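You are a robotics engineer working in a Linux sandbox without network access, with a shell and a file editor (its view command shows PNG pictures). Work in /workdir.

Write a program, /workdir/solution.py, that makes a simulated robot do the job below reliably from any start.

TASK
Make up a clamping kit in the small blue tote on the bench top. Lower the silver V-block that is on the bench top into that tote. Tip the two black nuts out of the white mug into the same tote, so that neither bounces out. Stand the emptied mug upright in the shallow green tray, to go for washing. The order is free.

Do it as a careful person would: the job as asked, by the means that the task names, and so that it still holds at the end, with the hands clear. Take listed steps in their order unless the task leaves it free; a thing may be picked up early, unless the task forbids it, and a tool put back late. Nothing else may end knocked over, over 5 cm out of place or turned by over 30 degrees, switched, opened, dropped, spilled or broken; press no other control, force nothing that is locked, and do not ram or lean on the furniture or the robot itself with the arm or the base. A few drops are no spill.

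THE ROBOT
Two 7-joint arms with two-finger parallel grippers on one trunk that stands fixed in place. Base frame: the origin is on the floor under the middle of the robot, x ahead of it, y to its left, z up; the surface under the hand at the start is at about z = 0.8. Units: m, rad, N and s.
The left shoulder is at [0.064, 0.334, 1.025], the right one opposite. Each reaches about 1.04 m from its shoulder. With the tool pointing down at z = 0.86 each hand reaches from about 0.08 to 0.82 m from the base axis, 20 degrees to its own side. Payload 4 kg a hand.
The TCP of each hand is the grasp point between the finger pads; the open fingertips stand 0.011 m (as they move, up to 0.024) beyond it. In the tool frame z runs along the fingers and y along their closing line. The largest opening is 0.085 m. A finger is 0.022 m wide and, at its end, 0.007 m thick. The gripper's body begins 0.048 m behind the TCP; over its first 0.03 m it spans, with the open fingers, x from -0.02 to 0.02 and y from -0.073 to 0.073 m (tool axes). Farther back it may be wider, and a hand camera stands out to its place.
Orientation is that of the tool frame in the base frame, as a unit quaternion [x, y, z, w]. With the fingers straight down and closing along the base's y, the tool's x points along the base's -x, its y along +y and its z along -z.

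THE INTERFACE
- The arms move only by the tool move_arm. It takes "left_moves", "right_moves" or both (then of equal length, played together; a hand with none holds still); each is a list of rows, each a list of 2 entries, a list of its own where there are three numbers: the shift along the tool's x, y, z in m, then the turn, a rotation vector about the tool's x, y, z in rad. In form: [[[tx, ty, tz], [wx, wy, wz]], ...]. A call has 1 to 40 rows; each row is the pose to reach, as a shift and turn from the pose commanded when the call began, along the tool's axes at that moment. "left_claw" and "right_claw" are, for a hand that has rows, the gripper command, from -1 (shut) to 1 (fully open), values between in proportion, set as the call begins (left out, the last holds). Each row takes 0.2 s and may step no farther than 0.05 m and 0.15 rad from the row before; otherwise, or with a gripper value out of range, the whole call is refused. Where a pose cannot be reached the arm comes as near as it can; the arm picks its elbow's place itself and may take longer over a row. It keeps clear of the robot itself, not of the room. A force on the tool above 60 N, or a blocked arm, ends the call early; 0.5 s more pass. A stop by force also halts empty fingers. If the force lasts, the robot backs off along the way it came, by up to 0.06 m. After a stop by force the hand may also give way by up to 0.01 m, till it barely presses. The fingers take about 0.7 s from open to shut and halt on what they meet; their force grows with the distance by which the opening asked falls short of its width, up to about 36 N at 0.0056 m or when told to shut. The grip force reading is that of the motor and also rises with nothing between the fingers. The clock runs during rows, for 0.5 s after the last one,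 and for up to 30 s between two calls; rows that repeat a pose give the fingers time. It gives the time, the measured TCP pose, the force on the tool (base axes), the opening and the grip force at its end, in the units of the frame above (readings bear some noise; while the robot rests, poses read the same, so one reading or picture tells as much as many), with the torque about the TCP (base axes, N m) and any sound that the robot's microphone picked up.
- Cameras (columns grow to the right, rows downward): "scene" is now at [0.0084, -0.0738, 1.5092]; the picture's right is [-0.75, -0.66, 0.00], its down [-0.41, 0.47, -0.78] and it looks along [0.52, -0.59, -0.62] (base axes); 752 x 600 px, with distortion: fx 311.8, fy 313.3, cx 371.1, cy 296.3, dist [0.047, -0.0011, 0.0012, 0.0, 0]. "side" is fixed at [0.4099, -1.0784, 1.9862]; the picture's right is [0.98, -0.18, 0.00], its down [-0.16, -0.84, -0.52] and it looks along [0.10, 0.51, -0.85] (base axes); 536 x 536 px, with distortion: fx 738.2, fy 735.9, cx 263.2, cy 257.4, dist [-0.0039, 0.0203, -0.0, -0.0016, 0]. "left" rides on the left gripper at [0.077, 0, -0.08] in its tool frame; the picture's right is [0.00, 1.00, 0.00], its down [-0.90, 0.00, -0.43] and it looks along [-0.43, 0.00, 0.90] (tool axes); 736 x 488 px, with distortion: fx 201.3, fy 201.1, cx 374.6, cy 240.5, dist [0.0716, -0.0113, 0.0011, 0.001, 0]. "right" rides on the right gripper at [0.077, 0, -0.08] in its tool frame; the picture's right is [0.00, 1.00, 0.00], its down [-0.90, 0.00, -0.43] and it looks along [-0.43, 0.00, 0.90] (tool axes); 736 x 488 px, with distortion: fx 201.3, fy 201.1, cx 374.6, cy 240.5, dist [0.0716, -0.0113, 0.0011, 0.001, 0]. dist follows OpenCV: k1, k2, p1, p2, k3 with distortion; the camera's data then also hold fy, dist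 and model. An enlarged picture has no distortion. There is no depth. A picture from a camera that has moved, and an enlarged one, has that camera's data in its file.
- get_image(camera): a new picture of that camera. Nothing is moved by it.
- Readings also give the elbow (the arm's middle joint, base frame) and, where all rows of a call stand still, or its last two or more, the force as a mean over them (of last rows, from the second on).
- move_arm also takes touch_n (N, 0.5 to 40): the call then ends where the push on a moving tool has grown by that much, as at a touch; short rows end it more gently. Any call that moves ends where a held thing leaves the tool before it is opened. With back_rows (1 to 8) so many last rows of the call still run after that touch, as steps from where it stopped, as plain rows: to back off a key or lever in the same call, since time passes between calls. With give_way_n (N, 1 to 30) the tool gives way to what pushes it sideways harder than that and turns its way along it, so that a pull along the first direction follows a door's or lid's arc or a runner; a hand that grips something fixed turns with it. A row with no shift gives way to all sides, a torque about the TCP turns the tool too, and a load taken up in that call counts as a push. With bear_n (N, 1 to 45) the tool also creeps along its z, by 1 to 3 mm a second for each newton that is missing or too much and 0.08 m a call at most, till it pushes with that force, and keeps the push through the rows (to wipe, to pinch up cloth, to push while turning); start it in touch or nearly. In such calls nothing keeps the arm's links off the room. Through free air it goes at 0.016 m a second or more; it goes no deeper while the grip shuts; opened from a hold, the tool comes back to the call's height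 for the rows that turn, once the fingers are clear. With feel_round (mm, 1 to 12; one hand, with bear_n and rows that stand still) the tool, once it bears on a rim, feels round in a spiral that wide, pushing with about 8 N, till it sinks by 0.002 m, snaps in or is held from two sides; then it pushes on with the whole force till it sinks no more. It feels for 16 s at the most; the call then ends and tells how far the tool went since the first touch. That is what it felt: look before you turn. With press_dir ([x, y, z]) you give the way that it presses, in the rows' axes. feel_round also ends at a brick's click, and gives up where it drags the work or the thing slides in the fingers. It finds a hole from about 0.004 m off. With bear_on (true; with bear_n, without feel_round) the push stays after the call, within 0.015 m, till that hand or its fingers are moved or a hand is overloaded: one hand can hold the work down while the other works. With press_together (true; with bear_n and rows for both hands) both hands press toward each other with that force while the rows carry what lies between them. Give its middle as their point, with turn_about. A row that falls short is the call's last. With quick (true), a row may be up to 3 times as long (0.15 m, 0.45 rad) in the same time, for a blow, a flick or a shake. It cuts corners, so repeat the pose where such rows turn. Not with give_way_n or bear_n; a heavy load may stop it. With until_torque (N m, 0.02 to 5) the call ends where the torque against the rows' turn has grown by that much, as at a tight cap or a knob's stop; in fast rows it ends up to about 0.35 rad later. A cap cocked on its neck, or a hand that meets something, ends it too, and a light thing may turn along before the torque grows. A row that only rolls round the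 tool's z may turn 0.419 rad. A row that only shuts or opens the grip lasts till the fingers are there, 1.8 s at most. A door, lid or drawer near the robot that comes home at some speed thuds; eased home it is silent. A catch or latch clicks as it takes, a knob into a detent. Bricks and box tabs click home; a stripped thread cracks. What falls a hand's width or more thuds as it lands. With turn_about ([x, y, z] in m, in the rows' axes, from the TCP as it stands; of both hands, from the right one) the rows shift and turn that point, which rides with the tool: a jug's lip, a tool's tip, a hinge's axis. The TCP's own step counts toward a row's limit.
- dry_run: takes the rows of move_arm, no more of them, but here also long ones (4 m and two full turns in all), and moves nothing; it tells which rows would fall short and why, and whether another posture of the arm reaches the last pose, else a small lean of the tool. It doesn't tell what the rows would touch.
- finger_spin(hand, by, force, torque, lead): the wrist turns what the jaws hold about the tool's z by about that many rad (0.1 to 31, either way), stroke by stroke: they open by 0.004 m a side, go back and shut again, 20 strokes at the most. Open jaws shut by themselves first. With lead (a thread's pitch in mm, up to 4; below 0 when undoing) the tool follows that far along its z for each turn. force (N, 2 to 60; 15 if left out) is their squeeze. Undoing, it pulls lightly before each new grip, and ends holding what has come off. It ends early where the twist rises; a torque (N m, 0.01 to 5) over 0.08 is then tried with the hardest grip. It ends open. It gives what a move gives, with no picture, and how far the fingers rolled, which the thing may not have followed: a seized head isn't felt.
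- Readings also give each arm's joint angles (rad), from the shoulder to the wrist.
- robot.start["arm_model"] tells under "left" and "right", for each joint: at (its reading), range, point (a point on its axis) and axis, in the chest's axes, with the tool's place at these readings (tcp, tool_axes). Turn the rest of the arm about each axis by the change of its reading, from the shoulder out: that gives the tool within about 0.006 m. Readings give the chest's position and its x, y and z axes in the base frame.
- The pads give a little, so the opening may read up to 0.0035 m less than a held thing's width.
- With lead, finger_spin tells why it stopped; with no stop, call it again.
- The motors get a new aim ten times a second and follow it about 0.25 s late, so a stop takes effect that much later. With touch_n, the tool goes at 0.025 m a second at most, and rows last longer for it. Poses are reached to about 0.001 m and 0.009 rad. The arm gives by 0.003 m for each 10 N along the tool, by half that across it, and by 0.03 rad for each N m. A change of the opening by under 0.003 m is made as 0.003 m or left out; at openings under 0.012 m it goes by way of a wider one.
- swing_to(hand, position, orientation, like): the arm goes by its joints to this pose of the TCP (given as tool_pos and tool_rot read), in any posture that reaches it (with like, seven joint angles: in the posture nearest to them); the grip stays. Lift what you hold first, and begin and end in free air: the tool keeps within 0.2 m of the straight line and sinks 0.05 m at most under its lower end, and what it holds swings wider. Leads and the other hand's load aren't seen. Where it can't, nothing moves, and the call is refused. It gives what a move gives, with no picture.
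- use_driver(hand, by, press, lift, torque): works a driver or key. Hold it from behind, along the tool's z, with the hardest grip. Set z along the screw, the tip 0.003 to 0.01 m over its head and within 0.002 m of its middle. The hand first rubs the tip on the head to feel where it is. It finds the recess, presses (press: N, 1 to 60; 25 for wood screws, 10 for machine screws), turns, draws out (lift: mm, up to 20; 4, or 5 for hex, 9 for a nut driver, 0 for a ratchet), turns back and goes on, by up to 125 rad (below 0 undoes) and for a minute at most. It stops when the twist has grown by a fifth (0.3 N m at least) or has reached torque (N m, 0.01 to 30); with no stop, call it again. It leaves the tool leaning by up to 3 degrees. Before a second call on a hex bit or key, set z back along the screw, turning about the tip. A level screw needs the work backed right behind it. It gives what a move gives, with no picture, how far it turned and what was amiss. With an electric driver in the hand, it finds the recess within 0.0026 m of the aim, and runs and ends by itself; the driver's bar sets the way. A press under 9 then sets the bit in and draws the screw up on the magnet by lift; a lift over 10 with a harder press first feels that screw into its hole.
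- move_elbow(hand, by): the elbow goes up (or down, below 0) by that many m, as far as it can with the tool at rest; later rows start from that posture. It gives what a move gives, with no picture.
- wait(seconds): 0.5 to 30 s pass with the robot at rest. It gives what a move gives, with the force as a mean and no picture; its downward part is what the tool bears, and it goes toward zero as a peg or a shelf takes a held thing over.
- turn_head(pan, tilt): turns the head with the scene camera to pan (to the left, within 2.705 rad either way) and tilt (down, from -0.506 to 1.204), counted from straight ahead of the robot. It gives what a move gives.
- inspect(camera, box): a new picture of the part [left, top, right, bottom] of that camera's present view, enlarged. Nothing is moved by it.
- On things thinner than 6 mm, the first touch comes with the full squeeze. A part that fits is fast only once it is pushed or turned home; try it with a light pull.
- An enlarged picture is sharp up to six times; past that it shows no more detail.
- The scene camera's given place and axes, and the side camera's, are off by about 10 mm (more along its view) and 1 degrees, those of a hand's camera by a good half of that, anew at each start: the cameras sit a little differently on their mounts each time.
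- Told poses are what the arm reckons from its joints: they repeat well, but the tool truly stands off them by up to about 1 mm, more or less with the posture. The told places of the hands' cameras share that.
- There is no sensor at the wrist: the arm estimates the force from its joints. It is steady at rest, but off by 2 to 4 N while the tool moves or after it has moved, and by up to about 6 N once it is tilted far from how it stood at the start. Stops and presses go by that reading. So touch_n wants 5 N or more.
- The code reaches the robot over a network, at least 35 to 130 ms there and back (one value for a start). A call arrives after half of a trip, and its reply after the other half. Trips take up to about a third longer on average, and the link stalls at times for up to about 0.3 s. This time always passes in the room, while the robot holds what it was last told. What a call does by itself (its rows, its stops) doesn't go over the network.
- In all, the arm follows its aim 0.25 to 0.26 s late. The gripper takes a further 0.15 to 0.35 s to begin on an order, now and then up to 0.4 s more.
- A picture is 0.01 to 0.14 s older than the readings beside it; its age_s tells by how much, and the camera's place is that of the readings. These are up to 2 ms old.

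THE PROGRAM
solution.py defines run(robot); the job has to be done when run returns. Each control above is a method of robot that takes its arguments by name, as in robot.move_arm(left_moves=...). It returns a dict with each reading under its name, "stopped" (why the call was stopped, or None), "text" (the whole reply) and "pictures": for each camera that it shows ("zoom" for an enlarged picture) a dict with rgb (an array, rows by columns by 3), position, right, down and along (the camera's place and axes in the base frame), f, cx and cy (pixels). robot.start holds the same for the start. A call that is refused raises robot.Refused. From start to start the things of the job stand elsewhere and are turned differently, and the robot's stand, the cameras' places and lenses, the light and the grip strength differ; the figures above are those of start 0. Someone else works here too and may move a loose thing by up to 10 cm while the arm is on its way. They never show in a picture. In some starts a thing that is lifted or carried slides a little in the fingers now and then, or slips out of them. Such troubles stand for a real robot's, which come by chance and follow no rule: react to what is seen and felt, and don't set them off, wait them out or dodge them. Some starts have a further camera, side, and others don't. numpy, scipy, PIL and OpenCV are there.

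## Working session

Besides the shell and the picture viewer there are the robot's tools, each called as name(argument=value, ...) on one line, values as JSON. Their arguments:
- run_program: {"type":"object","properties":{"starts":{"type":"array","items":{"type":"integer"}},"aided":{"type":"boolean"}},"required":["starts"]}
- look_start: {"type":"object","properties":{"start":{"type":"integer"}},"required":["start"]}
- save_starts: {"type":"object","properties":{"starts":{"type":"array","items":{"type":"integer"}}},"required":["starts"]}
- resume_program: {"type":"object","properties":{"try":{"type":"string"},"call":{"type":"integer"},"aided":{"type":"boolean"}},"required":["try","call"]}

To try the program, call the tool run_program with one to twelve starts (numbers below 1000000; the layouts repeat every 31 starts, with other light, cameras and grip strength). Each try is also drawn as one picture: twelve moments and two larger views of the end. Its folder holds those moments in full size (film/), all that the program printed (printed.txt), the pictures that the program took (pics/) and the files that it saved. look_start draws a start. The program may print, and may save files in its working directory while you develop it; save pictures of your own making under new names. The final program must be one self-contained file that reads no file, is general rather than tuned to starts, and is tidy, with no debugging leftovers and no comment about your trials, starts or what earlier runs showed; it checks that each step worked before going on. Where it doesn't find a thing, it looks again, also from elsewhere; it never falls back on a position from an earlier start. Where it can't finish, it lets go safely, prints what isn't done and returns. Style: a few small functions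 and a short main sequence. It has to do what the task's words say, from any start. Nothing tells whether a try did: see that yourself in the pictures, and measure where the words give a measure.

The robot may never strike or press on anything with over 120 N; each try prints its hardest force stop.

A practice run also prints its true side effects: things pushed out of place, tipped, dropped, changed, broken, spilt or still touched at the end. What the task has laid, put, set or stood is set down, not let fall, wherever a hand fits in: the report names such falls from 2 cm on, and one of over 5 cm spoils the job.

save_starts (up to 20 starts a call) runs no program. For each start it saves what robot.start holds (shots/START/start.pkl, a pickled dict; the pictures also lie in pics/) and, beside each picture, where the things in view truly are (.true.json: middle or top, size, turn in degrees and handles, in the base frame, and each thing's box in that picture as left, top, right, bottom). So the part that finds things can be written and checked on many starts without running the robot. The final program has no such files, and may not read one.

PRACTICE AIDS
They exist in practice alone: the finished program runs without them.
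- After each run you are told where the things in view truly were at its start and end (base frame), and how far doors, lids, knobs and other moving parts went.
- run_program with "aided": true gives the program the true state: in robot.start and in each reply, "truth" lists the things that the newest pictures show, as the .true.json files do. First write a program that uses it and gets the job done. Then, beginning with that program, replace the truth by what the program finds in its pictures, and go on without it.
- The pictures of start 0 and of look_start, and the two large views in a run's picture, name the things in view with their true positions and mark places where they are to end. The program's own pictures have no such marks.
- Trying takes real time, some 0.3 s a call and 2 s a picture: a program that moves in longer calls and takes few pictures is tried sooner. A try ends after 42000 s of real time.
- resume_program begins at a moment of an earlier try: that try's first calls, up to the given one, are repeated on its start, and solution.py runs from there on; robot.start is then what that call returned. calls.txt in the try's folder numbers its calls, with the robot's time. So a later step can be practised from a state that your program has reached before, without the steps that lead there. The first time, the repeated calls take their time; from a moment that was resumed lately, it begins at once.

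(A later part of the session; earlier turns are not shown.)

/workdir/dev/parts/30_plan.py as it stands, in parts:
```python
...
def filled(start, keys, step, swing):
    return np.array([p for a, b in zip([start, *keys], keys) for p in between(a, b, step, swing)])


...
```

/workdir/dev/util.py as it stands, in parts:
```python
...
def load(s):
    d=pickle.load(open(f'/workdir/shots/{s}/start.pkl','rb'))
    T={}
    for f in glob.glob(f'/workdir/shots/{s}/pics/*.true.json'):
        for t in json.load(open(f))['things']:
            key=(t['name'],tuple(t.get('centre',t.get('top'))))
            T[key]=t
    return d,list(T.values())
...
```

```bash
cd /workdir/dev; cat parts/40_arm.py aided_main.py; cat util.py mont.py showlog.py t1.py t2.py exp_main.py
```

```text
# ---------------------------------------------------------------- the arm

HOME = pointing(0.40, -0.40, 1.17, 0, rad(32))
HOME_JOINTS = [0.0, -0.2, 0.0, 1.6, 0.0, 1.2, 0.0]
PARKED = pointing(0.27, 0.36, 1.2, 0, 0)


class Arm:
    """The right arm with its gripper and camera."""

    def __init__(self, robot):
        self.robot, self.reading = robot, robot.start
        self.mount = np.eye(4)
        self.body = hand_balls(OPEN)

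    @property
    def pose(self):
        pose = shift(*self.reading["right_tool_pos"])
        pose[:3, :3] = Rotation.from_quat(self.reading["right_tool_rot"]).as_matrix()
        return pose

    @property
    def width(self):
        return self.reading["right_width"]

    def rows(self, poses):
        return [to_vector(step).reshape(2, 3).tolist() for step in inverse(self.pose) @ poses]

    def can_follow(self, keys):
        poses = filled(self.pose, keys, 0.15, 0.4)
        try:
            return "fall short" not in self.robot.dry_run(right_moves=self.rows(poses))["text"]
        except self.robot.Refused:
            return False

    def follow(self, keys, step=0.035, swing=0.11, **options):
        """Move through the poses; returns why the arm stopped early, or None."""
        poses = filled(self.pose, keys, step, swing)
        for part in np.array_split(poses, len(poses) // 26 + 1):
            self.reading = self.robot.move_arm(right_moves=self.rows(part), **options)
            if self.reading["stopped"]:
                return self.reading["stopped"]

    def set_opening(self, width):
        claw = float(np.clip(2 * width / OPEN - 1, -1, 1))
        self.reading = self.robot.move_arm(right_moves=[[[0, 0, 0], [0, 0, 0]]] * 3, right_claw=claw)
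        self.body = hand_balls(self.width)

    def swing(self, hand, pose, **options):
        quaternion = Rotation.from_matrix(pose[:3, :3]).as_quat().tolist()
        self.reading = self.robot.swing_to(hand=hand, position=pose[:3, 3].tolist(), orientation=quaternion, **options)

    def route(self, path, obstacles):
        """Key poses of a free way to the start of a path that the arm can also follow to its end, or None."""
        here, start = self.pose, path[0]
        lean = np.arccos(-here[2, 2])
        least = min(0.02, clearance(np.array([here, start]), self.body, obstacles).min() - 0.002)
        ways = [[]]
        for rise, share in itertools.product((0.0, 0.05, 0.1), (0.5, 0.9)):
            via = shift(*(1 - share) * here[:3, 3] + share * start[:3, 3] + rise * UP)
            ways.append([pointing(*via[:3, 3], bearing(via), max(lean, rad(30)))])
        for way in ways:
            poses = filled(here, [*way, start], 0.02, 0.1)
            ahead = np.array([np.cos(bearing(poses)), np.sin(bearing(poses))]).T
            backward = (poses[:, :2, 0] * ahead).sum(-1).min() < -0.9 and not way
            if not backward and clearance(poses, self.body, obstacles).min() > least and self.can_follow([*way, *path]):
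                return [*way, start]

    def approach(self, paths, obstacles):
        """Go to the start of the first of the paths that can be followed, and return that path."""
        for path in paths:
            way = self.route(path, obstacles)
            if way:
                self.go(way)
                return path
        raise Trouble("found no way that the arm can reach")

    def go(self, keys, **options):
        stopped = self.follow(keys, **options)
        if stopped:
            raise Trouble(f"the arm stopped: {stopped}")


import pickle
LOG=[]
NAMES=dict(block='vee block',tote='small parts tote',mug='mug',tray='finished parts tote')
def pack(p): 
    q=dict(p);q['rgb']=cv2.imencode('.png',p['rgb'])[1];return q
def note(arm,tag):
    r=arm.reading
    print(tag,'t',r['clock'],'w',r['right_width'],'ff',r['right_finger_force'],'F',r['right_ft_force'],'q',r['right_joint angles'],'ez',r['right_elbow'][2],r['stopped'],[l for l in r['text'].split('\n') if not l.startswith(('left','right_','chest','head','clock','right joints','truth'))])
def shot(arm,world,tag,target=None,radius=0.1):
    if target is None: r=arm.robot.get_image(camera='right');p=r['pictures']['right']
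    else:
        c=arm.robot.start['pictures']['right'];d=apply(inverse(arm.pose@CAM),np.array([target]))[0]
        u,v=c['cx']+c['f']*d[0]/d[2],c['cy']+c['f']*d[1]/d[2];h=max(41,c['f']*radius/d[2])
        box=[max(0,u-1.5*h),max(0,v-h),min(735,u+1.5*h),min(487,v+h)]
        r=arm.robot.inspect(camera='right',box=[int(b) for b in box]);p=r['pictures']['zoom']
    LOG.append(dict(tag=tag,pic=pack(p),pose=arm.pose,truth=r.get('truth'),width=arm.width))
    take(world,r)
def take(world,r):
    tr=r.get('truth') or []
    if isinstance(tr,dict): tr=tr['things']
    for k,n in NAMES.items():
        for t in tr:
            if t['name']==n:
                c=np.array(t.get('centre',t.get('top')));a=rad(t['yaw'])
                if k=='mug': c=c-0.019*np.array([np.cos(a),np.sin(a),0])
                new=standing(c[0],c[1],a)
                if k in world and np.linalg.norm(new[:2,3]-world[k][:2,3])>0.01 and c[2]<0.87: print('  moved',k,world[k][:2,3],t)
                if c[2]<0.87: world[k]=new
    return tr
CAM=shift(0.077,0,-0.08)@turn('y',-rad(25.5))@turn('z',np.pi/2)
def viewpoints(point,offset,dist,slant0):
    b=bearing(shift(*point))
    for slant in rad(np.arange(slant0,60,8)):
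      for k in (1,0.6,0.2):
        h=b+offset*k
        pose=pointing(0,0,0,h,slant+rad(15))
        cam=np.array(point)+dist*np.array([-np.sin(slant)*np.cos(h),-np.sin(slant)*np.sin(h),np.cos(slant)])
        pose=shift(*cam-(pose@CAM)[:3,3])@pose
        if strain(pose)<0.5: yield pose[None]
def run(robot):
    arm=Arm(robot);world={}
    take(world,robot.start)
    try: job(arm,world)
    except Trouble as e: print('TROUBLE',e);note(arm,'trouble')
    finally: pickle.dump(LOG,open('log.pkl','wb'))
def job(arm,world):
    arm.swing('left',PARKED,like=[0,-0.1,0,1.6,0,1.6,0]);arm.swing('right',HOME,like=HOME_JOINTS);note(arm,'home')
    shot(arm,world,'home')
    world['wall']=standing(0.92,0,0) if abs(yaw_of(world['mug'])+np.pi/2)<.3 else standing(1.0,0.1,np.pi/4)
    c=(world['tote'][:3,3]+world['tray'][:3,3])/2
    for p,off,dist,sl in ((world['tray'][:3,3]*.4+c*.6,1.2,0.40,8),(c,0,0.33,24),(world['tote'][:3,3]*.4+c*.6,-1.2,0.40,8)):
        arm.approach((v for v in viewpoints(p,off,dist,sl) if clearance(v,arm.body,world)>0.05),world);shot(arm,world,'survey')
    for off,sl in ((0.8,24),(-0.5,8)):
        arm.approach((v for v in viewpoints(world['block'][:3,3],off,0.3,sl) if clearance(v,arm.body,world)>0.02),world);shot(arm,world,'block',world['block'][:3,3]+[0,0,.02],0.1)
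    for attempt in range(3):
        arm.set_opening(BLOCK_OPENING)
        path=arm.approach(block_grasps(world),world);old=world['block'];shot(arm,world,'preblock',world['block'][:3,3]+[0,0,.02],0.1)
        if np.abs(old-world['block']).max()<0.005: break
    arm.go(path[1:],step=0.02);note(arm,'at block')
    arm.set_opening(0);note(arm,'gripped');width=arm.width
    grip=inverse(arm.pose)@world.pop('block');arm.body=loaded_hand(width,'block',grip)
    arm.go(path[-2::-1],step=0.02);note(arm,'lifted');shot(arm,{},'heldblock')
    for attempt in range(3):
        path=arm.approach(block_lowerings(world,grip,width),world);old=world['tote'];w={};shot(arm,w,'overtote');world['tote']=w.get('tote',old)
        if np.abs(old-world['tote']).max()<0.005: break
    arm.go(path[1:-1],step=0.02);note(arm,'low')
    arm.follow([shift(z=-0.008)@path[-1]],step=0.004,touch_n=6);note(arm,'touch');print('  dz',arm.pose[2,3]-path[-1][2,3])
    world['block']=arm.pose@grip
    arm.set_opening(width+0.012);note(arm,'released')
    arm.go(path[-2::-1],step=0.02);shot(arm,world,'placed');arm.set_opening(OPEN)
    arm.approach((v for v in viewpoints(world['mug'][:3,3]+[0,0,0.05],-0.5,0.3,8) if clearance(v,arm.body,world)>0.02),world);shot(arm,world,'mug',world['mug'][:3,3]+[0,0,.05],0.12)
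    for attempt in range(3):
        path=arm.approach(mug_grasps(world),world);old=world['mug'];shot(arm,world,'premug')
        if np.abs(old-world['mug']).max()<0.005: break
    arm.go(path[1:],step=0.02);note(arm,'at mug')
    arm.set_opening(0);note(arm,'gripped');shot(arm,{},'grippedmug')
    grip=inverse(arm.pose)@world.pop('mug');arm.body=loaded_hand(0.078,'mug',grip)
    arm.go([shift(z=0.125)@arm.pose],step=0.02);note(arm,'lifted');shot(arm,{},'heldmug')
    upright=arm.pose
    path=arm.approach(pourings(world,grip),world);note(arm,'ready')
    for k,p in enumerate(path[1:]):
        arm.go([p],step=0.012,swing=0.05);note(arm,'tilt %d'%np.degrees(TILTS[k+1]))
        if k>0:
            shot(arm,{},'tilt');tr=LOG[-1]['truth'];tr=tr['things'] if isinstance(tr,dict) else tr
            print('   ',[(t['name'],t['centre'],t['tilt']) for t in tr if 'nut' in t['name'] or t['name']=='mug'])
    arm.go(path[-2::-1],step=0.02);note(arm,'back')
    for attempt in range(3):
        path=arm.approach(mug_lowerings(world,grip),world);old=world['tray'];w={};shot(arm,w,'overtray');world['tray']=w.get('tray',old)
        if np.abs(old-world['tray']).max()<0.005: break
    arm.go(path[1:-1],step=0.02);note(arm,'low')
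    arm.follow([shift(z=-0.008)@path[-1]],step=0.004,touch_n=6);note(arm,'touch');print('  dz',arm.pose[2,3]-path[-1][2,3])
    world['mug']=arm.pose@grip
    arm.set_opening(OPEN);note(arm,'released')
    arm.go([arm.pose@shift(z=-0.07),shift(z=0.08)@arm.pose@shift(z=-0.07)],step=0.02);shot(arm,world,'stood')
    arm.approach((v for v in viewpoints(world['tote'][:3,3],0,0.35,0) if clearance(v,arm.body,world)>0.02),world);shot(arm,world,'final',world['tote'][:3,3]+[0,0,.05],0.13)
import pickle, json, glob, numpy as np, cv2
def load(s):
    d=pickle.load(open(f'/workdir/shots/{s}/start.pkl','rb'))
    T={}
    for f in glob.glob(f'/workdir/shots/{s}/pics/*.true.json'):
        for t in json.load(open(f))['things']:
            key=(t['name'],tuple(t.get('centre',t.get('top'))))
            T[key]=t
    return d,list(T.values())
def get(T,n):
    r=[t for t in T if t['name']==n]
    return r[0] if r else None
def project(p,P):
    d=P-p['position'];z=d@p['along'];z=np.where(z>1e-3,z,np.nan);x=d@p['right']/z;y=d@p['down']/z
    if 'dist' in p:
        k1,k2,p1,p2,k3=p['dist'];r2=np.minimum(x*x+y*y,5);k=1+k1*r2+k2*r2*r2+k3*r2**3
        x,y=x*k+2*p1*x*y+p2*(r2+2*x*x),y*k+p1*(r2+2*y*y)+2*p2*x*y
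    return np.stack([p['cx']+p['f']*x,p['cy']+p.get('fy',p['f'])*y],-1)
def top(p,z,x0=0.1,x1=1.3,y0=-1.3,y1=0.7,res=0.0025):
    X,Y=np.meshgrid(np.arange(x1,x0,-res),np.arange(y1,y0,-res),indexing='ij')
    uv=np.nan_to_num(project(p,np.dstack([X,Y,X*0+z])),nan=-9).astype(np.float32)
    return cv2.remap(p['rgb'],uv[...,0],uv[...,1],cv2.INTER_LINEAR)
def ray(p,u,v):
    K=np.array([[p['f'],0,p['cx']],[0,p.get('fy',p['f']),p['cy']],[0,0,1]])
    x,y=cv2.undistortPoints(np.array([[[u,v]]],float),K,p.get('dist',np.zeros(5)))[0,0]
    d=p['along']+x*p['right']+y*p['down'];return p['position'],d/np.linalg.norm(d)
def tri(rs):
    A=sum(np.eye(3)-np.outer(d,d) for o,d in rs);b=sum((np.eye(3)-np.outer(d,d))@o for o,d in rs);return np.linalg.solve(A,b)
import sys
from util import *
def mont(ims,cols,w):
    out=[]
    h=max(int(i.shape[0]*w/i.shape[1]) for i in ims)
    for i in ims:
        r=cv2.resize(i,(w,int(i.shape[0]*w/i.shape[1])),interpolation=cv2.INTER_AREA if w<i.shape[1] else cv2.INTER_CUBIC)
        o=np.zeros((h,w,3),np.uint8);o[:r.shape[0]]=r;out.append(o)
    while len(out)%cols: out.append(np.zeros_like(out[0]))
    return np.vstack([np.hstack(out[i:i+cols]) for i in range(0,len(out),cols)])
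if __name__=='__main__':
    cam=sys.argv[1];a,b=int(sys.argv[2]),int(sys.argv[3])
    ims=[]
    for s in range(a,b):
        d,T=load(s);im=d['pictures'][cam]['rgb'][...,::-1].copy()
        cv2.putText(im,str(s),(10,40),0,1.3,(0,255,255),3);ims.append(im)
    cv2.imwrite('m.png',mont(ims,4,480))
import sys
from mont import *
def loadlog(d):
    L=pickle.load(open(f'{d}/log.pkl','rb'))
    for e in L: e['pic']['rgb']=cv2.imdecode(e['pic']['rgb'],1)
    return L
if __name__=='__main__':
    L=loadlog(sys.argv[1]);ims=[]
    for i,e in enumerate(L):
        if len(sys.argv)>2 and e['tag'] not in sys.argv[2].split(','): continue
        im=e['pic']['rgb'][...,::-1].copy();cv2.putText(im,f"{i} {e['tag']}",(10,30),0,1,(0,255,255),2);ims.append(im)
    cv2.imwrite('m.png',mont(ims,4,490))
from mont import *
from scipy.spatial.transform import Rotation as R
np.set_printoptions(precision=4,suppress=True)
L=pickle.load(open('../runs/003_start0/log.pkl','rb'))
def bp(p,u,v,y):
    d=p['along']+p['right']*(u-p['cx'])/p['f']+p['down']*(v-p['cy'])/p['f']
    return p['position']+d*(y-p['position'][1])/d[1]
p=L[0]['pictures']['zoom']
o=bp(p,362,480,-0.3)
for n,(u,v,y) in dict(cam1=(241,377,-.285),cam2=(270,360,-.285),cam3=(284,386,-.285),cam4=(255,404,-.285),vis1=(259,312,-.26),vis2=(262,342,-.26),vis3=(275,297,-.3),back1=(429,362,-.29),back2=(428,404,-.29),bodyL=(316,375,-.3),bodyR=(408,350,-.3),bodyB=(330,392,-.3),wl=(313,240,-.3),wr=(410,240,-.3),wl2=(307,60,-.3),wr2=(421,60,-.3)).items():
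    q=bp(p,u,v,y);print(n,round(q[0]-o[0],3),round(1.1-q[2],3))
print(o)
p=L[2]['pictures']['zoom']
for n,(u,v,y) in dict(visL=(1032-736,335,-.24),visR=(1170-736,335,-.24),camL=(1081-736,410,-.21),camR=(1118-736,410,-.21),fl=(1012-736,440,-.29),fr=(1185-736,440,-.29)).items():
    q=bp(p,u,v,y);print(n,round(q[0]-o[0],3),round(1.1-q[2],3))
d,T=load(0)
m=d['arm_model']['right']
def fk(q):
    Rm=np.eye(3);t=np.zeros(3);P=[];A=[]
    for i in range(7):
        a=Rm@m['axis'][i];pt=Rm@m['point'][i]+t;P.append(pt);A.append(a)
        r=R.from_rotvec(a/np.linalg.norm(a)*(q[i]-m['at'][i])).as_matrix();Rm=r@Rm;t=r@(t-pt)+pt
    return Rm@m['tcp']+t+d['chest position'],Rm@np.array(m['tool_axes']).T,np.array(P)+d['chest position'],np.array(A)
q=np.array([0.026, 0.311, -0.058, 1.312, 0.019, 1.52, -0.082])
p0,R0,P,A=fk(q);print(p0,R.from_matrix(R0).as_quat(),P[3])
for k in range(1,21):
    Rt=R0@R.from_rotvec([0,0,-np.pi/2*k/20]).as_matrix()
    for it in range(3):
        p,Rm,P,A=fk(q);J=np.vstack([np.cross(A,p-P).T,A.T])
        q=q+np.linalg.pinv(J)@np.r_[p0-p,R.from_matrix(Rt@Rm.T).as_rotvec()]
print(q)
print(fk(np.zeros(7)))
print(L[3]['right_joint angles'],L[3]['right_width'])
import time,sys
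from util import *
exec(open('parts/10_head.py').read()+open('parts/30_plan.py').read())
np.set_printoptions(precision=3,suppress=True)
def world_of(T):
    w={}
    for k,n in dict(block='vee block',tote='small parts tote',mug='mug',tray='finished parts tote').items():
        t=get(T,n);c=t.get('centre',t.get('top'));w[k]=standing(c[0],c[1],rad(t['yaw']))
    a=yaw_of(w['mug'])
    t=get(T,'mug');h=np.array(t['handles'][0]);
    w['mug']=standing(*(h[:2]-0.0715*np.array([np.cos(a),np.sin(a)])),a)
    w['wall']=standing(0.92,0,0) if abs(a+np.pi/2)<.1 else standing(1.0,0.1,np.pi/4)
    return w
if __name__=='__main__':
  for s in range(31):
    d,T=load(s);w=world_of(T);t0=time.time()
    deg=lambda p:(round(np.degrees(wrap(yaw_of(p)-bearing(p)))),round(np.degrees(np.arccos(-p[2,2]))),round(np.degrees(np.arcsin(p[2,1]))))
    g=next(block_grasps(w),None)
    if g is None: print(s,'no grasp');continue
    grip=inverse(g[-1])@w['block']
    p=next(block_lowerings(w,grip,0.05),None)
    if p is None: print(s,'no place',deg(g[-1]));continue
    o=f"{s:2d} pick{deg(g[-1])} c{clearance(g,hand_balls(.066),others(w,'block')).min()*1e3:.0f} s{strain(g).max():.1f}|put{deg(p[-1])} c{clearance(p,loaded_hand(.056,'block',grip),others(w,'block')).min()*1e3:.0f} s{strain(p).max():.1f} {((inverse(w['tote'])@p[-1]@grip)[:2,3]*1e3).round()}"
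    w['block']=p[-1]@grip
    g=next(mug_grasps(w));grip=inverse(g[-1])@w['mug']
    o+=f"|mug{deg(g[-1])[:2]} c{clearance(g,hand_balls(OPEN),{**others(w,'mug'),'handle':w['mug']}).min()*1e3:.0f} s{strain(g).max():.1f}"
    p=next(pourings(w,grip));m=p[3]@grip
    o+=f"|pour az{np.degrees(wrap(np.arctan2(p[-1,1,2],p[-1,0,2])-bearing(p[-1]))):.0f} z{apply(m,thing_balls('mug')[5:96:6,:3])[:,2].min()-.008:.3f} c{clearance(p,loaded_hand(.078,'mug',grip),others(w,'mug')).min()*1e3:.0f} s{strain(p).max():.1f}"
    p=next(mug_lowerings(w,grip))
    o+=f"|tray{deg(p[-1])[:2]} c{clearance(p,loaded_hand(OPEN,'mug',grip),others(w,'mug')).min()*1e3:.0f} s{strain(p).max():.1f} t{time.time()-t0:.0f}"
    print(o.replace(', ',','))

import pickle
def run(robot):
    arm=Arm(robot);rng=np.random.default_rng(int(abs(robot.start['right_tool_pos'][0])*1e4))
    arm.swing('left',PARKED,like=[0,-0.1,0,1.6,0,1.6,0]);arm.swing('right',HOME,like=HOME_JOINTS)
    L=[]
    for k in range(14):
        tgt=pointing(rng.uniform(.45,.65),rng.uniform(-.7,-.25),rng.uniform(1.03,1.12),rng.uniform(-1.3,1.0),rng.uniform(0.1,1.1))@turn('z',rng.uniform(-1.5,1.5)*(k%3==2))
        if not arm.can_follow([tgt]): continue
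        poses=filled(arm.pose,[tgt],0.035,0.11)
        for part in np.array_split(poses,max(1,len(poses)//(1 if k%2 else 5))):
            q0=arm.reading['right_joint angles'];p0=arm.pose
            arm.reading=robot.move_arm(right_moves=arm.rows(part))
            L.append((q0,p0,part,arm.reading['right_joint angles'],arm.reading['right_elbow']))
    for by in (0.05,-0.1,0.2):
        q0=arm.reading['right_joint angles'];e0=arm.reading['right_elbow'];arm.reading=robot.move_elbow(hand='right',by=by);print(q0,e0,arm.reading['right_joint angles'],arm.reading['right_elbow'],arm.reading['text'][-200:])
    pickle.dump((robot.start['arm_model'],L),open('log.pkl','wb'))
```

```bash
cd /workdir/dev; cat > t5.py <<'E'
import pickle,sys
exec(open('parts/10_head.py').read()+open('parts/30_plan.py').read())
R=Rotation
np.set_printoptions(precision=3,suppress=True,linewidth=200)
for s in (0,1):
    am,L=pickle.load(open(f'../runs/007_start{s}/log.pkl','rb'));m=am['right']
    if s==0: print(m)
    chest=np.array([0,0,1.0248])
    def fk(q):
        Rm=np.eye(3);t=np.zeros(3);P=[];A=[]
        for i in range(7):
            a=Rm@m['axis'][i];pt=Rm@m['point'][i]+t;P.append(pt);A.append(a)
            r=R.from_rotvec(a/np.linalg.norm(a)*(q[i]-m['at'][i])).as_matrix();Rm=r@Rm;t=r@(t-pt)+pt
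        return Rm@m['tcp']+t+chest,Rm@np.array(m['tool_axes']).T,np.array(P)+chest,np.array(A)
    for q0,p0,part,q1,el in L[:70]:
        q=np.array(q0)
        for T in filled(p0,part,0.005,0.02):
            for it in range(1):
                p,Rm,P,A=fk(q);J=np.vstack([np.cross(A,p-P).T,A.T])
                q=q+np.linalg.pinv(J)@np.r_[T[:3,3]-p,R.from_matrix(T[:3,:3]@Rm.T).as_rotvec()]
        n=np.linalg.svd(J)[2][-1];n*=np.sign(n[0])
        print(len(part),np.array(q1),'null',n,'%.3f'%((q1-q)@n),'mid %.3f'%(-np.array(q1)@n),'ez %.2f'%el[2])
E
python3 t5.py | head -90
```

```text
{'at': [-1.0266, -0.09529, -0.49567, 1.56765, -0.04555, 1.65736, -2.61066], 'range': [[-3.05433, 3.05433], [-2.19911, 2.19911], [-3.05433, 3.05433], [0.03491, 2.53073], [-3.05433, 3.05433], [-2.04204, 2.04204], [-3.05433, 3.05433]], 'point': [[0.06, -0.33, -0.1284], [0.0554, -0.3328, 0.0], [0.0396, -0.3189, 0.2094], [0.0324, -0.2963, 0.4186], [0.2149, -0.3956, 0.4364], [0.3061, -0.4487, 0.4456], [0.3063, -0.4486, 0.2782]], 'axis': [[0.0, 0.0, 1.0], [0.8556, 0.5177, 0.0], [0.0493, -0.0815, -0.9955], [0.5075, 0.8605, -0.0453], [-0.8601, 0.5027, -0.087], [0.5046, 0.8634, 0.0001], [-0.0005, 0.0002, 1.0]], 'slides': [False, False, False, False, False, False, False], 'tcp': [0.3064, -0.4486, 0.1361], 'tool_axes': [[-1.0, -0.002, -0.0005], [-0.002, 1.0, -0.0002], [0.0005, -0.0002, -1.0]]}
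8 [ 0.019  0.227  0.401  1.564 -0.632  1.192  1.332] null [ 0.596  0.03   0.758  0.02  -0.184  0.103  0.156] 0.013 mid -0.800 ez 1.43
1 [ 0.087  0.251  0.435  1.607 -0.649  1.112  1.312] null [ 0.578  0.036  0.756  0.02  -0.216  0.119  0.178] 0.058 mid -0.926 ez 1.43
1 [ 0.122  0.283  0.421  1.641 -0.661  1.023  1.271] null [ 0.561  0.047  0.75   0.02  -0.246  0.135  0.201] -0.005 mid -0.987 ez 1.43
1 [ 0.148  0.316  0.408  1.663 -0.672  0.951  1.244] null [ 0.544  0.051  0.741  0.019 -0.281  0.149  0.227] -0.006 mid -1.043 ez 1.42
7 [ 0.005  0.417  0.318  1.419 -0.463  1.237  1.812] null [ 0.487  0.047  0.754  0.02  -0.329  0.126  0.259] -0.026 mid -1.068 ez 1.41
7 [-0.012  0.454  0.257  1.3   -0.202  1.34   2.379] null [ 0.462  0.028  0.761  0.021 -0.353  0.057  0.279] 0.019 mid -1.041 ez 1.40
1 [-0.014  0.44   0.264  1.318 -0.246  1.325  2.3  ] null [ 0.47   0.032  0.761  0.021 -0.346  0.065  0.274] -0.003 mid -1.038 ez 1.41
1 [-0.017  0.422  0.271  1.335 -0.286  1.309  2.224] null [ 0.478  0.033  0.76   0.021 -0.338  0.076  0.268] -0.004 mid -1.032 ez 1.41
1 [-0.019  0.401  0.276  1.367 -0.33   1.279  2.15 ] null [ 0.488  0.033  0.76   0.021 -0.329  0.084  0.261] -0.005 mid -1.020 ez 1.41
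1 [-0.009  0.379  0.284  1.403 -0.36   1.239  2.059] null [ 0.499  0.033  0.759  0.021 -0.318  0.091  0.254] -0.006 mid -1.003 ez 1.42
1 [-0.012  0.36   0.288  1.431 -0.408  1.211  1.995] null [ 0.512  0.032  0.757  0.021 -0.306  0.096  0.246] -0.002 mid -0.985 ez 1.42
1 [ 0.01   0.333  0.3    1.471 -0.426  1.164  1.89 ] null [ 0.525  0.031  0.756  0.021 -0.294  0.101  0.237] -0.004 mid -0.963 ez 1.42
1 [ 0.014  0.309  0.304  1.511 -0.466  1.121  1.82 ] null [ 0.539  0.03   0.753  0.021 -0.28   0.102  0.227] -0.004 mid -0.936 ez 1.43
1 [ 0.031  0.283  0.311  1.55  -0.492  1.072  1.735] null [ 0.553  0.028  0.751  0.02  -0.266  0.102  0.217] -0.002 mid -0.908 ez 1.43
1 [ 0.049  0.255  0.316  1.597 -0.52   1.011  1.646] null [ 0.568  0.026  0.749  0.02  -0.251  0.1    0.207] -0.004 mid -0.876 ez 1.43
1 [ 0.077  0.229  0.321  1.634 -0.532  0.955  1.545] null [ 0.583  0.023  0.746  0.02  -0.236  0.095  0.196] -0.003 mid -0.842 ez 1.43
1 [ 0.108  0.197  0.325  1.688 -0.541  0.871  1.436] null [ 0.597  0.02   0.743  0.02  -0.221  0.088  0.186] -0.004 mid -0.807 ez 1.44
1 [ 0.136  0.178  0.328  1.712 -0.545  0.829  1.332] null [ 0.611  0.016  0.739  0.02  -0.206  0.079  0.176] -0.002 mid -0.775 ez 1.44
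1 [ 0.178  0.148  0.33   1.759 -0.534  0.738  1.199] null [ 0.624  0.012  0.735  0.02  -0.193  0.069  0.167] -0.004 mid -0.744 ez 1.44
1 [ 0.215  0.127  0.332  1.794 -0.522  0.668  1.073] null [ 0.636  0.008  0.731  0.02  -0.18   0.057  0.158] -0.002 mid -0.718 ez 1.44
1 [ 0.267  0.103  0.337  1.826 -0.469  0.595  0.899] null [ 0.646  0.004  0.727  0.019 -0.17   0.045  0.153] -0.003 mid -0.698 ez 1.44
1 [ 0.328  0.093  0.344  1.841 -0.379  0.539  0.691] null [ 0.654  0.001  0.722  0.019 -0.162  0.033  0.148] -0.003 mid -0.681 ez 1.44
1 [ 0.541  0.075  0.522  1.874 -0.321  0.475  0.504] null [ 0.66  -0.001  0.718  0.019 -0.16   0.021  0.149] 0.229 mid -0.904 ez 1.44
1 [ 0.628  0.066  0.545  1.887 -0.138  0.422  0.202] null [ 0.659  0.006  0.715  0.018 -0.167  0.012  0.16 ] -0.005 mid -0.898 ez 1.44
1 [ 0.867  0.068  0.747  1.894 -0.019  0.401 -0.045] null [ 0.658  0.007  0.713  0.017 -0.173 -0.001  0.167] 0.240 mid -1.132 ez 1.44
6 [-0.016  0.166  0.321  2.084 -1.765  0.272  1.897] null [ 0.643  0.016  0.744  0.02   0.058  0.143 -0.097] -0.046 mid -0.025 ez 1.44
1 [-0.016  0.171  0.351  2.108 -1.854  0.344  2.101] null [ 0.639  0.017  0.742  0.02   0.073  0.147 -0.115] 0.004 mid 0.030 ez 1.44
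1 [-0.03   0.176  0.361  2.115 -1.819  0.41   2.192] null [ 0.637  0.021  0.745  0.02   0.064  0.153 -0.108] 0.000 mid -0.005 ez 1.44
1 [-0.054  0.19   0.38   2.126 -1.82   0.499  2.309] null [ 0.635  0.025  0.747  0.02   0.047  0.162 -0.093] 0.002 mid -0.077 ez 1.44
1 [-0.063  0.199  0.389  2.129 -1.808  0.55   2.426] null [ 0.632  0.029  0.75   0.02   0.031  0.172 -0.08 ] 0.000 mid -0.144 ez 1.44
1 [-0.091  0.211  0.398  2.122 -1.747  0.625  2.482] null [ 0.628  0.033  0.752  0.02   0.014  0.183 -0.067] -0.000 mid -0.215 ez 1.44
1 [-0.105  0.223  0.403  2.121 -1.73   0.679  2.58 ] null [ 0.624  0.037  0.754  0.02  -0.004  0.195 -0.051] 0.000 mid -0.295 ez 1.43
1 [-0.126  0.239  0.41   2.112 -1.686  0.74   2.665] null [ 0.619  0.04   0.755  0.02  -0.021  0.207 -0.038] 0.001 mid -0.369 ez 1.43
1 [-0.141  0.251  0.412  2.091 -1.63   0.787  2.719] null [ 0.613  0.044  0.756  0.02  -0.038  0.218 -0.023] -0.001 mid -0.448 ez 1.43
1 [-0.161  0.267  0.414  2.073 -1.588  0.843  2.803] null [ 0.608  0.047  0.757  0.02  -0.056  0.228 -0.008] -0.001 mid -0.528 ez 1.43
1 [-0.169  0.276  0.414  2.049 -1.529  0.88   2.852] null [ 0.602  0.05   0.757  0.02  -0.073  0.237  0.008] -0.000 mid -0.608 ez 1.43
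1 [-0.183  0.293  0.412  2.026 -1.491  0.922  2.934] null [ 0.596  0.052  0.757  0.02  -0.091  0.243  0.024] -0.001 mid -0.687 ez 1.43
1 [-0.185  0.298  0.41   1.995 -1.426  0.946  2.971] null [ 0.59   0.054  0.757  0.02  -0.107  0.249  0.039] -0.002 mid -0.762 ez 1.43
1 [-0.195  0.316  0.405  1.96  -1.377  0.988  3.032] null [ 0.585  0.055  0.757  0.02  -0.124  0.252  0.056] -0.002 mid -0.837 ez 1.42
1 [-0.377  0.309  0.164  1.929 -1.278  0.927  3.058] null [ 0.578  0.055  0.756  0.02  -0.141  0.255  0.072] -0.316 mid -0.596 ez 1.43
1 [-0.625  0.33  -0.162  1.888 -1.147  0.853  3.058] null [ 0.584  0.008  0.753  0.021 -0.166  0.233  0.1  ] -0.430 mid -0.249 ez 1.42
1 [-0.73   0.353 -0.318  1.85  -1.026  0.836  3.051] null [ 0.566 -0.052  0.743  0.02  -0.223  0.227  0.152] -0.209 mid -0.252 ez 1.42
1 [-0.794  0.375 -0.424  1.813 -0.925  0.829  3.058] null [ 0.54  -0.084  0.731  0.019 -0.275  0.224  0.2  ] -0.142 mid -0.315 ez 1.42
1 [-0.838  0.393 -0.517  1.782 -0.813  0.817  3.054] null [ 0.513 -0.107  0.718  0.018 -0.321  0.217  0.243] -0.131 mid -0.368 ez 1.42
6 [-0.813  0.258 -0.281  1.772 -0.63   0.897  2.386] null [ 0.576 -0.065  0.734  0.02  -0.254  0.124  0.213] 0.000 mid -0.123 ez 1.43
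5 [-0.75   0.264 -0.098  1.63  -0.393  1.049  1.785] null [ 0.573 -0.037  0.746  0.021 -0.247  0.079  0.214] -0.000 mid -0.083 ez 1.43
5 [-0.716  0.387  0.07   1.374 -0.234  1.323  1.293] null [ 0.507 -0.01   0.763  0.022 -0.305  0.059  0.254] -0.001 mid -0.195 ez 1.41
1 [-0.663  0.333  0.059  1.45  -0.229  1.272  1.223] null [ 0.529 -0.011  0.762  0.022 -0.278  0.056  0.241] -0.000 mid -0.151 ez 1.42
1 [-0.62   0.293  0.045  1.508 -0.236  1.248  1.155] null [ 0.557 -0.014  0.76   0.021 -0.246  0.05   0.222] -0.001 mid -0.094 ez 1.43
1 [-0.559  0.246  0.031  1.567 -0.218  1.208  1.061] null [ 0.581 -0.017  0.757  0.021 -0.216  0.044  0.201] 0.001 mid -0.042 ez 1.43
1 [-0.51   0.202  0.012  1.625 -0.218  1.162  0.983] null [ 0.603 -0.02   0.753  0.021 -0.188  0.037  0.179] 0.000 mid 0.008 ez 1.44
1 [-0.452  0.169 -0.01   1.663 -0.208  1.133  0.885] null [ 0.622 -0.022  0.749  0.021 -0.162  0.03   0.156] 0.002 mid 0.051 ez 1.44
1 [-0.391  0.138 -0.037  1.7   -0.188  1.096  0.778] null [ 0.637 -0.024  0.744  0.021 -0.14   0.024  0.136] 0.001 mid 0.086 ez 1.44
1 [-0.332  0.12  -0.065  1.723 -0.173  1.073  0.675] null [ 0.65  -0.026  0.74   0.021 -0.122  0.019  0.119] 0.003 mid 0.110 ez 1.44
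1 [-0.267  0.105 -0.096  1.738 -0.145  1.042  0.543] null [ 0.658 -0.027  0.737  0.02  -0.11   0.014  0.106] 0.002 mid 0.125 ez 1.44
1 [-0.209  0.094 -0.127  1.751 -0.126  1.018  0.429] null [ 0.663 -0.029  0.734  0.02  -0.104  0.01   0.099] 0.002 mid 0.133 ez 1.44
1 [-0.136  0.093 -0.164  1.752 -0.068  0.991  0.284] null [ 0.663 -0.03   0.733  0.02  -0.105  0.007  0.099] 0.001 mid 0.136 ez 1.44
1 [-0.07   0.099 -0.195  1.74  -0.028  0.983  0.15 ] null [ 0.66  -0.033  0.734  0.02  -0.114  0.004  0.106] 0.002 mid 0.135 ez 1.44
8 [ 1.131 -0.178  1.08   2.335 -0.785 -0.222  0.641] null [ 0.415 -0.114  0.307  0.005 -0.575 -0.125  0.612] -0.008 mid -1.704 ez 1.44
1 [ 0.545 -0.08   0.667  2.22  -0.813  0.077  0.726] null [ 0.26  -0.026  0.237  0.005  0.667 -0.032 -0.655] 0.113 mid 0.708 ez 1.45
1 [ 0.33  -0.033  0.527  2.096 -0.452  0.283  0.431] null [ 0.7   -0.034  0.674  0.017  0.173 -0.022 -0.155] 0.052 mid -0.471 ez 1.45
1 [ 0.295  0.007  0.56   1.988 -0.414  0.457  0.459] null [ 0.704 -0.019  0.71   0.017  0.005  0.001  0.006] -0.003 mid -0.640 ez 1.45
1 [ 0.265  0.068  0.586  1.864 -0.356  0.628  0.469] null [ 0.672  0.006  0.725  0.017 -0.104  0.023  0.104] -0.005 mid -0.736 ez 1.44
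1 [ 0.218  0.147  0.607  1.726 -0.353  0.813  0.518] null [ 0.626  0.034  0.735  0.017 -0.187  0.045  0.172] -0.002 mid -0.809 ez 1.44
4 [ 0.251  0.     0.518  2.077 -0.75   0.262  0.871] null [ 0.704 -0.019  0.71   0.017  0.004  0.001  0.007] -0.016 mid -0.583 ez 1.45
1 [ 0.227 -0.003  0.538  2.011 -0.616  0.421  0.815] null [ 0.705 -0.021  0.708  0.017  0.017 -0.002 -0.005] -0.002 mid -0.560 ez 1.45
1 [ 0.206  0.005  0.559  1.944 -0.572  0.572  0.836] null [ 0.703 -0.018  0.711  0.017  0.002  0.002  0.008] -0.001 mid -0.582 ez 1.45
1 [ 0.182  0.028  0.578  1.866 -0.538  0.735  0.869] null [ 0.695 -0.01   0.718  0.017 -0.024  0.012  0.032] -0.003 mid -0.623 ez 1.45
1 [ 0.162  0.052  0.592  1.787 -0.506  0.881  0.902] null [ 0.681  0.002  0.727  0.017 -0.056  0.025  0.06 ] -0.002 mid -0.677 ez 1.44
1 [ 0.145  0.082  0.6    1.716 -0.48   1.014  0.935] null [ 0.663  0.015  0.737  0.017 -0.088  0.04   0.088] -0.002 mid -0.734 ez 1.44
9 [ 0.024  0.269  0.372  1.787  0.963  0.469 -1.353] null [ 0.578  0.002  0.726  0.02  -0.271 -0.166  0.195] 0.289 mid 0.282 ez 1.43
1 [-0.091  0.229  0.206  1.78   0.85   0.52  -1.155] null [ 0.563  0.019  0.705  0.019 -0.319 -0.135  0.255] -0.101 mid 0.503 ez 1.43
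1 [-0.209  0.202  0.058  1.754  0.709  0.576 -0.939] null [ 0.586 -0.004  0.714  0.02  -0.285 -0.106  0.231] -0.090 mid 0.526 ez 1.44
1 [-0.248  0.182  0.     1.751  0.593  0.611 -0.763] null [ 0.599 -0.02   0.721  0.02  -0.261 -0.084  0.213] 0.002 mid 0.485 ez 1.44
1 [-0.281  0.173 -0.054  1.712  0.466  0.691 -0.586] null [ 0.608 -0.026  0.725  0.02  -0.243 -0.065  0.201] 0.003 mid 0.455 ez 1.44
1 [-0.309  0.169 -0.096  1.682  0.361  0.764 -0.429] null [ 0.612 -0.03   0.731  0.021 -0.228 -0.051  0.189] 0.003 mid 0.432 ez 1.44
1 [-0.332  0.169 -0.131  1.644  0.271  0.845 -0.288] null [ 0.612 -0.034  0.736  0.021 -0.219 -0.04   0.182] 0.002 mid 0.418 ez 1.44
1 [-0.326  0.18  -0.159  1.609  0.23   0.93  -0.204] null [ 0.608 -0.038  0.741  0.021 -0.216 -0.033  0.18 ] 0.003 mid 0.407 ez 1.44
1 [-0.332  0.197 -0.185  1.553  0.171  1.031 -0.108] null [ 0.6   -0.042  0.746  0.021 -0.218 -0.028  0.183] 0.002 mid 0.399 ez 1.44
1 [-0.325  0.216 -0.208  1.517  0.14   1.114 -0.045] null [ 0.588 -0.048  0.751  0.021 -0.225 -0.024  0.19 ] 0.002 mid 0.393 ez 1.44
1 [-0.319  0.234 -0.232  1.482  0.106  1.187  0.033] null [ 0.573 -0.053  0.757  0.021 -0.235 -0.02   0.2  ] 0.005 mid 0.383 ez 1.43
1 [-0.298  0.274 -0.253  1.417  0.089  1.292  0.073] null [ 0.555 -0.059  0.762  0.021 -0.248 -0.018  0.211] 0.003 mid 0.375 ez 1.43
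1 [-0.279  0.305 -0.278  1.374  0.07   1.37   0.115] null [ 0.534 -0.067  0.768  0.021 -0.263 -0.015  0.226] 0.001 mid 0.368 ez 1.43
7 [-0.803  0.155 -0.047  1.719 -0.389  0.883  0.527] null [ 0.63  -0.027  0.738  0.021 -0.177  0.045  0.154] 0.022 mid 0.319 ez 1.44
1 [-0.792  0.218 -0.061  1.646 -0.361  0.923  0.597] null [ 0.598 -0.029  0.74   0.021 -0.229  0.061  0.194] 0.001 mid 0.236 ez 1.44
1 [-0.834  0.288 -0.133  1.571 -0.326  0.958  0.651] null [ 0.56  -0.033  0.739  0.021 -0.283  0.07   0.232] -0.076 mid 0.232 ez 1.43
1 [-0.822  0.349 -0.147  1.489 -0.295  1.009  0.717] null [ 0.517 -0.047  0.734  0.021 -0.338  0.069  0.267] 0.002 mid 0.157 ez 1.42
1 [-0.799  0.421 -0.157  1.395 -0.253  1.063  0.77 ] null [ 0.479 -0.051  0.732  0.021 -0.38   0.068  0.287] 0.002 mid 0.102 ez 1.41
1 [-0.784  0.482 -0.169  1.311 -0.22   1.11   0.834] null [ 0.441 -0.056  0.73   0.02  -0.419  0.062  0.3  ] 0.002 mid 0.058 ez 1.40Exception ignored on flushing sys.stdout:
BrokenPipeError: [Errno 32] Broken pipe
```

```bash
cd /workdir/dev; python3 showlog.py ../runs/006_start0; cat ../runs/006_start0/printed.txt | cut -c1-260; ls ../runs/006_start0
```

```text
home t 16.2 w 0.085 ff 0.0 F [-1.9, -2.0, -0.7] q [-0.073, -0.316, 0.19, 1.859, -0.091, 1.054, 0.29] ez 1.425 None []
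at block t 42.4 w 0.0663 ff 0.0 F [-1.1, -1.3, -0.4] q [-0.119, 0.873, 0.375, 1.257, -0.33, 1.068, -0.253] ez 1.294 None []
gripped t 44.2 w 0.0499 ff 35.8 F [-0.5, -1.8, -0.2] q [-0.117, 0.873, 0.375, 1.257, -0.33, 1.068, -0.253] ez 1.294 None []
lifted t 46.8 w 0.0499 ff 35.8 F [0.7, -1.1, -6.4] q [-0.122, 0.752, 0.403, 1.068, -0.279, 1.37, -0.311] ez 1.33 None []
low t 51.9 w 0.0499 ff 35.3 F [0.0, -1.0, -4.9] q [-0.445, 0.606, 0.387, 1.733, -0.3, 0.862, 0.293] ez 1.369 None []
touch t 53.9 w 0.0499 ff 35.9 F [-0.9, -1.3, -4.6] q [-0.443, 0.63, 0.38, 1.756, -0.305, 0.812, 0.295] ez 1.364 stopped in row 7 (right hand): the force on the tool changed by as much as was asked; the commanded pose now lies on the row's line, as far along as
  dz 0.00016996176304850952
released t 55.3 w 0.0616 ff 0.0 F [-1.0, -1.6, 0.2] q [-0.443, 0.63, 0.38, 1.754, -0.305, 0.812, 0.295] ez 1.363 None []
at mug t 68.5 w 0.085 ff 0.0 F [-2.5, -3.0, 1.1] q [0.757, 0.712, 0.342, 2.18, 1.37, 0.768, -2.763] ez 1.3421 None []
gripped t 70.2 w 0.0784 ff 35.8 F [-2.6, -2.8, 0.6] q [0.757, 0.712, 0.342, 2.18, 1.368, 0.768, -2.763] ez 1.3421 None []
lifted t 72.3 w 0.0784 ff 35.7 F [-2.6, -3.3, -3.8] q [0.752, 0.386, 0.316, 2.086, 1.141, 0.967, -2.292] ez 1.414 None []
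ready t 79.4 w 0.0784 ff 35.5 F [0.8, -0.4, -2.7] q [0.148, 0.609, 1.002, 1.546, 3.06, -1.203, -1.393] ez 1.367 None []
tilt 90 t 80.8 w 0.0784 ff 35.7 F [1.0, -1.2, -1.7] q [0.288, 0.784, 1.115, 1.609, 3.049, -1.114, -1.45] ez 1.3189 None []
tilt 100 t 82.2 w 0.0784 ff 35.7 F [1.0, -2.2, -2.6] q [0.41, 0.984, 1.272, 1.611, 2.981, -1.117, -1.45] ez 1.252 None []
    [('mug', [0.408, -0.654, 0.925], 97), ('tee nut', [0.389, -0.679, 0.929], 99), ('flange nut', [0.367, -0.662, 0.943], 100)]
tilt 110 t 83.6 w 0.0784 ff 35.3 F [1.0, -3.5, -2.3] q [0.485, 1.203, 1.389, 1.59, 2.904, -1.154, -1.447] ez 1.1709 None []
    [('mug', [0.411, -0.65, 0.915], 107), ('tee nut', [0.442, -0.588, 0.869], 133), ('flange nut', [0.453, -0.572, 0.839], 38)]
tilt 119 t 85.8 w 0.0784 ff 35.6 F [1.1, -3.3, -1.5] q [0.538, 1.41, 1.515, 1.55, 2.845, -1.227, -1.419] ez 1.0861 None []
    [('mug', [0.414, -0.645, 0.921], 117), ('tee nut', [0.495, -0.587, 0.814], 180), ('flange nut', [0.453, -0.548, 0.813], 180)]
tilt 130 t 87.3 w 0.0784 ff 35.6 F [0.6, -2.8, -1.6] q [0.571, 1.621, 1.637, 1.499, 2.789, -1.309, -1.403] ez 0.9969 None []
    [('mug', [0.42, -0.637, 0.926], 127), ('tee nut', [0.495, -0.587, 0.814], 180), ('flange nut', [0.453, -0.548, 0.813], 180)]
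tilt 140 t 88.8 w 0.0784 ff 35.6 F [0.6, -4.4, -2.4] q [0.578, 1.785, 1.707, 1.44, 2.791, -1.384, -1.421] ez 0.929 None []
    [('mug', [0.424, -0.63, 0.929], 137), ('tee nut', [0.495, -0.587, 0.814], 180), ('flange nut', [0.453, -0.548, 0.813], 180)]
back t 91.9 w 0.0784 ff 35.1 F [0.6, -0.4, -3.0] q [0.295, 0.949, 1.609, 1.55, 2.545, -1.381, -0.911] ez 1.2653 None []
low t 100.9 w 0.0784 ff 35.5 F [-4.0, -3.3, -6.1] q [0.7, 1.349, 1.478, 1.744, 0.824, -1.044, -1.799] ez 1.1109 None []
touch t 102.7 w 0.0784 ff 35.3 F [-4.3, -1.9, -4.0] q [0.695, 1.363, 1.454, 1.747, 0.796, -1.033, -1.775] ez 1.106 stopped in row 6 (right hand): the force on the tool changed by as much as was asked; the commanded pose now lies on the row's line, as far along
  dz 0.0019000000000001238
released t 104.2 w 0.085 ff 0.1 F [-4.0, -2.4, -2.2] q [0.695, 1.363, 1.452, 1.745, 0.796, -1.033, -1.775] ez 1.106 None []
calls.txt
film
film.png
log.pkl
pics
printed.txt
solution.py
```

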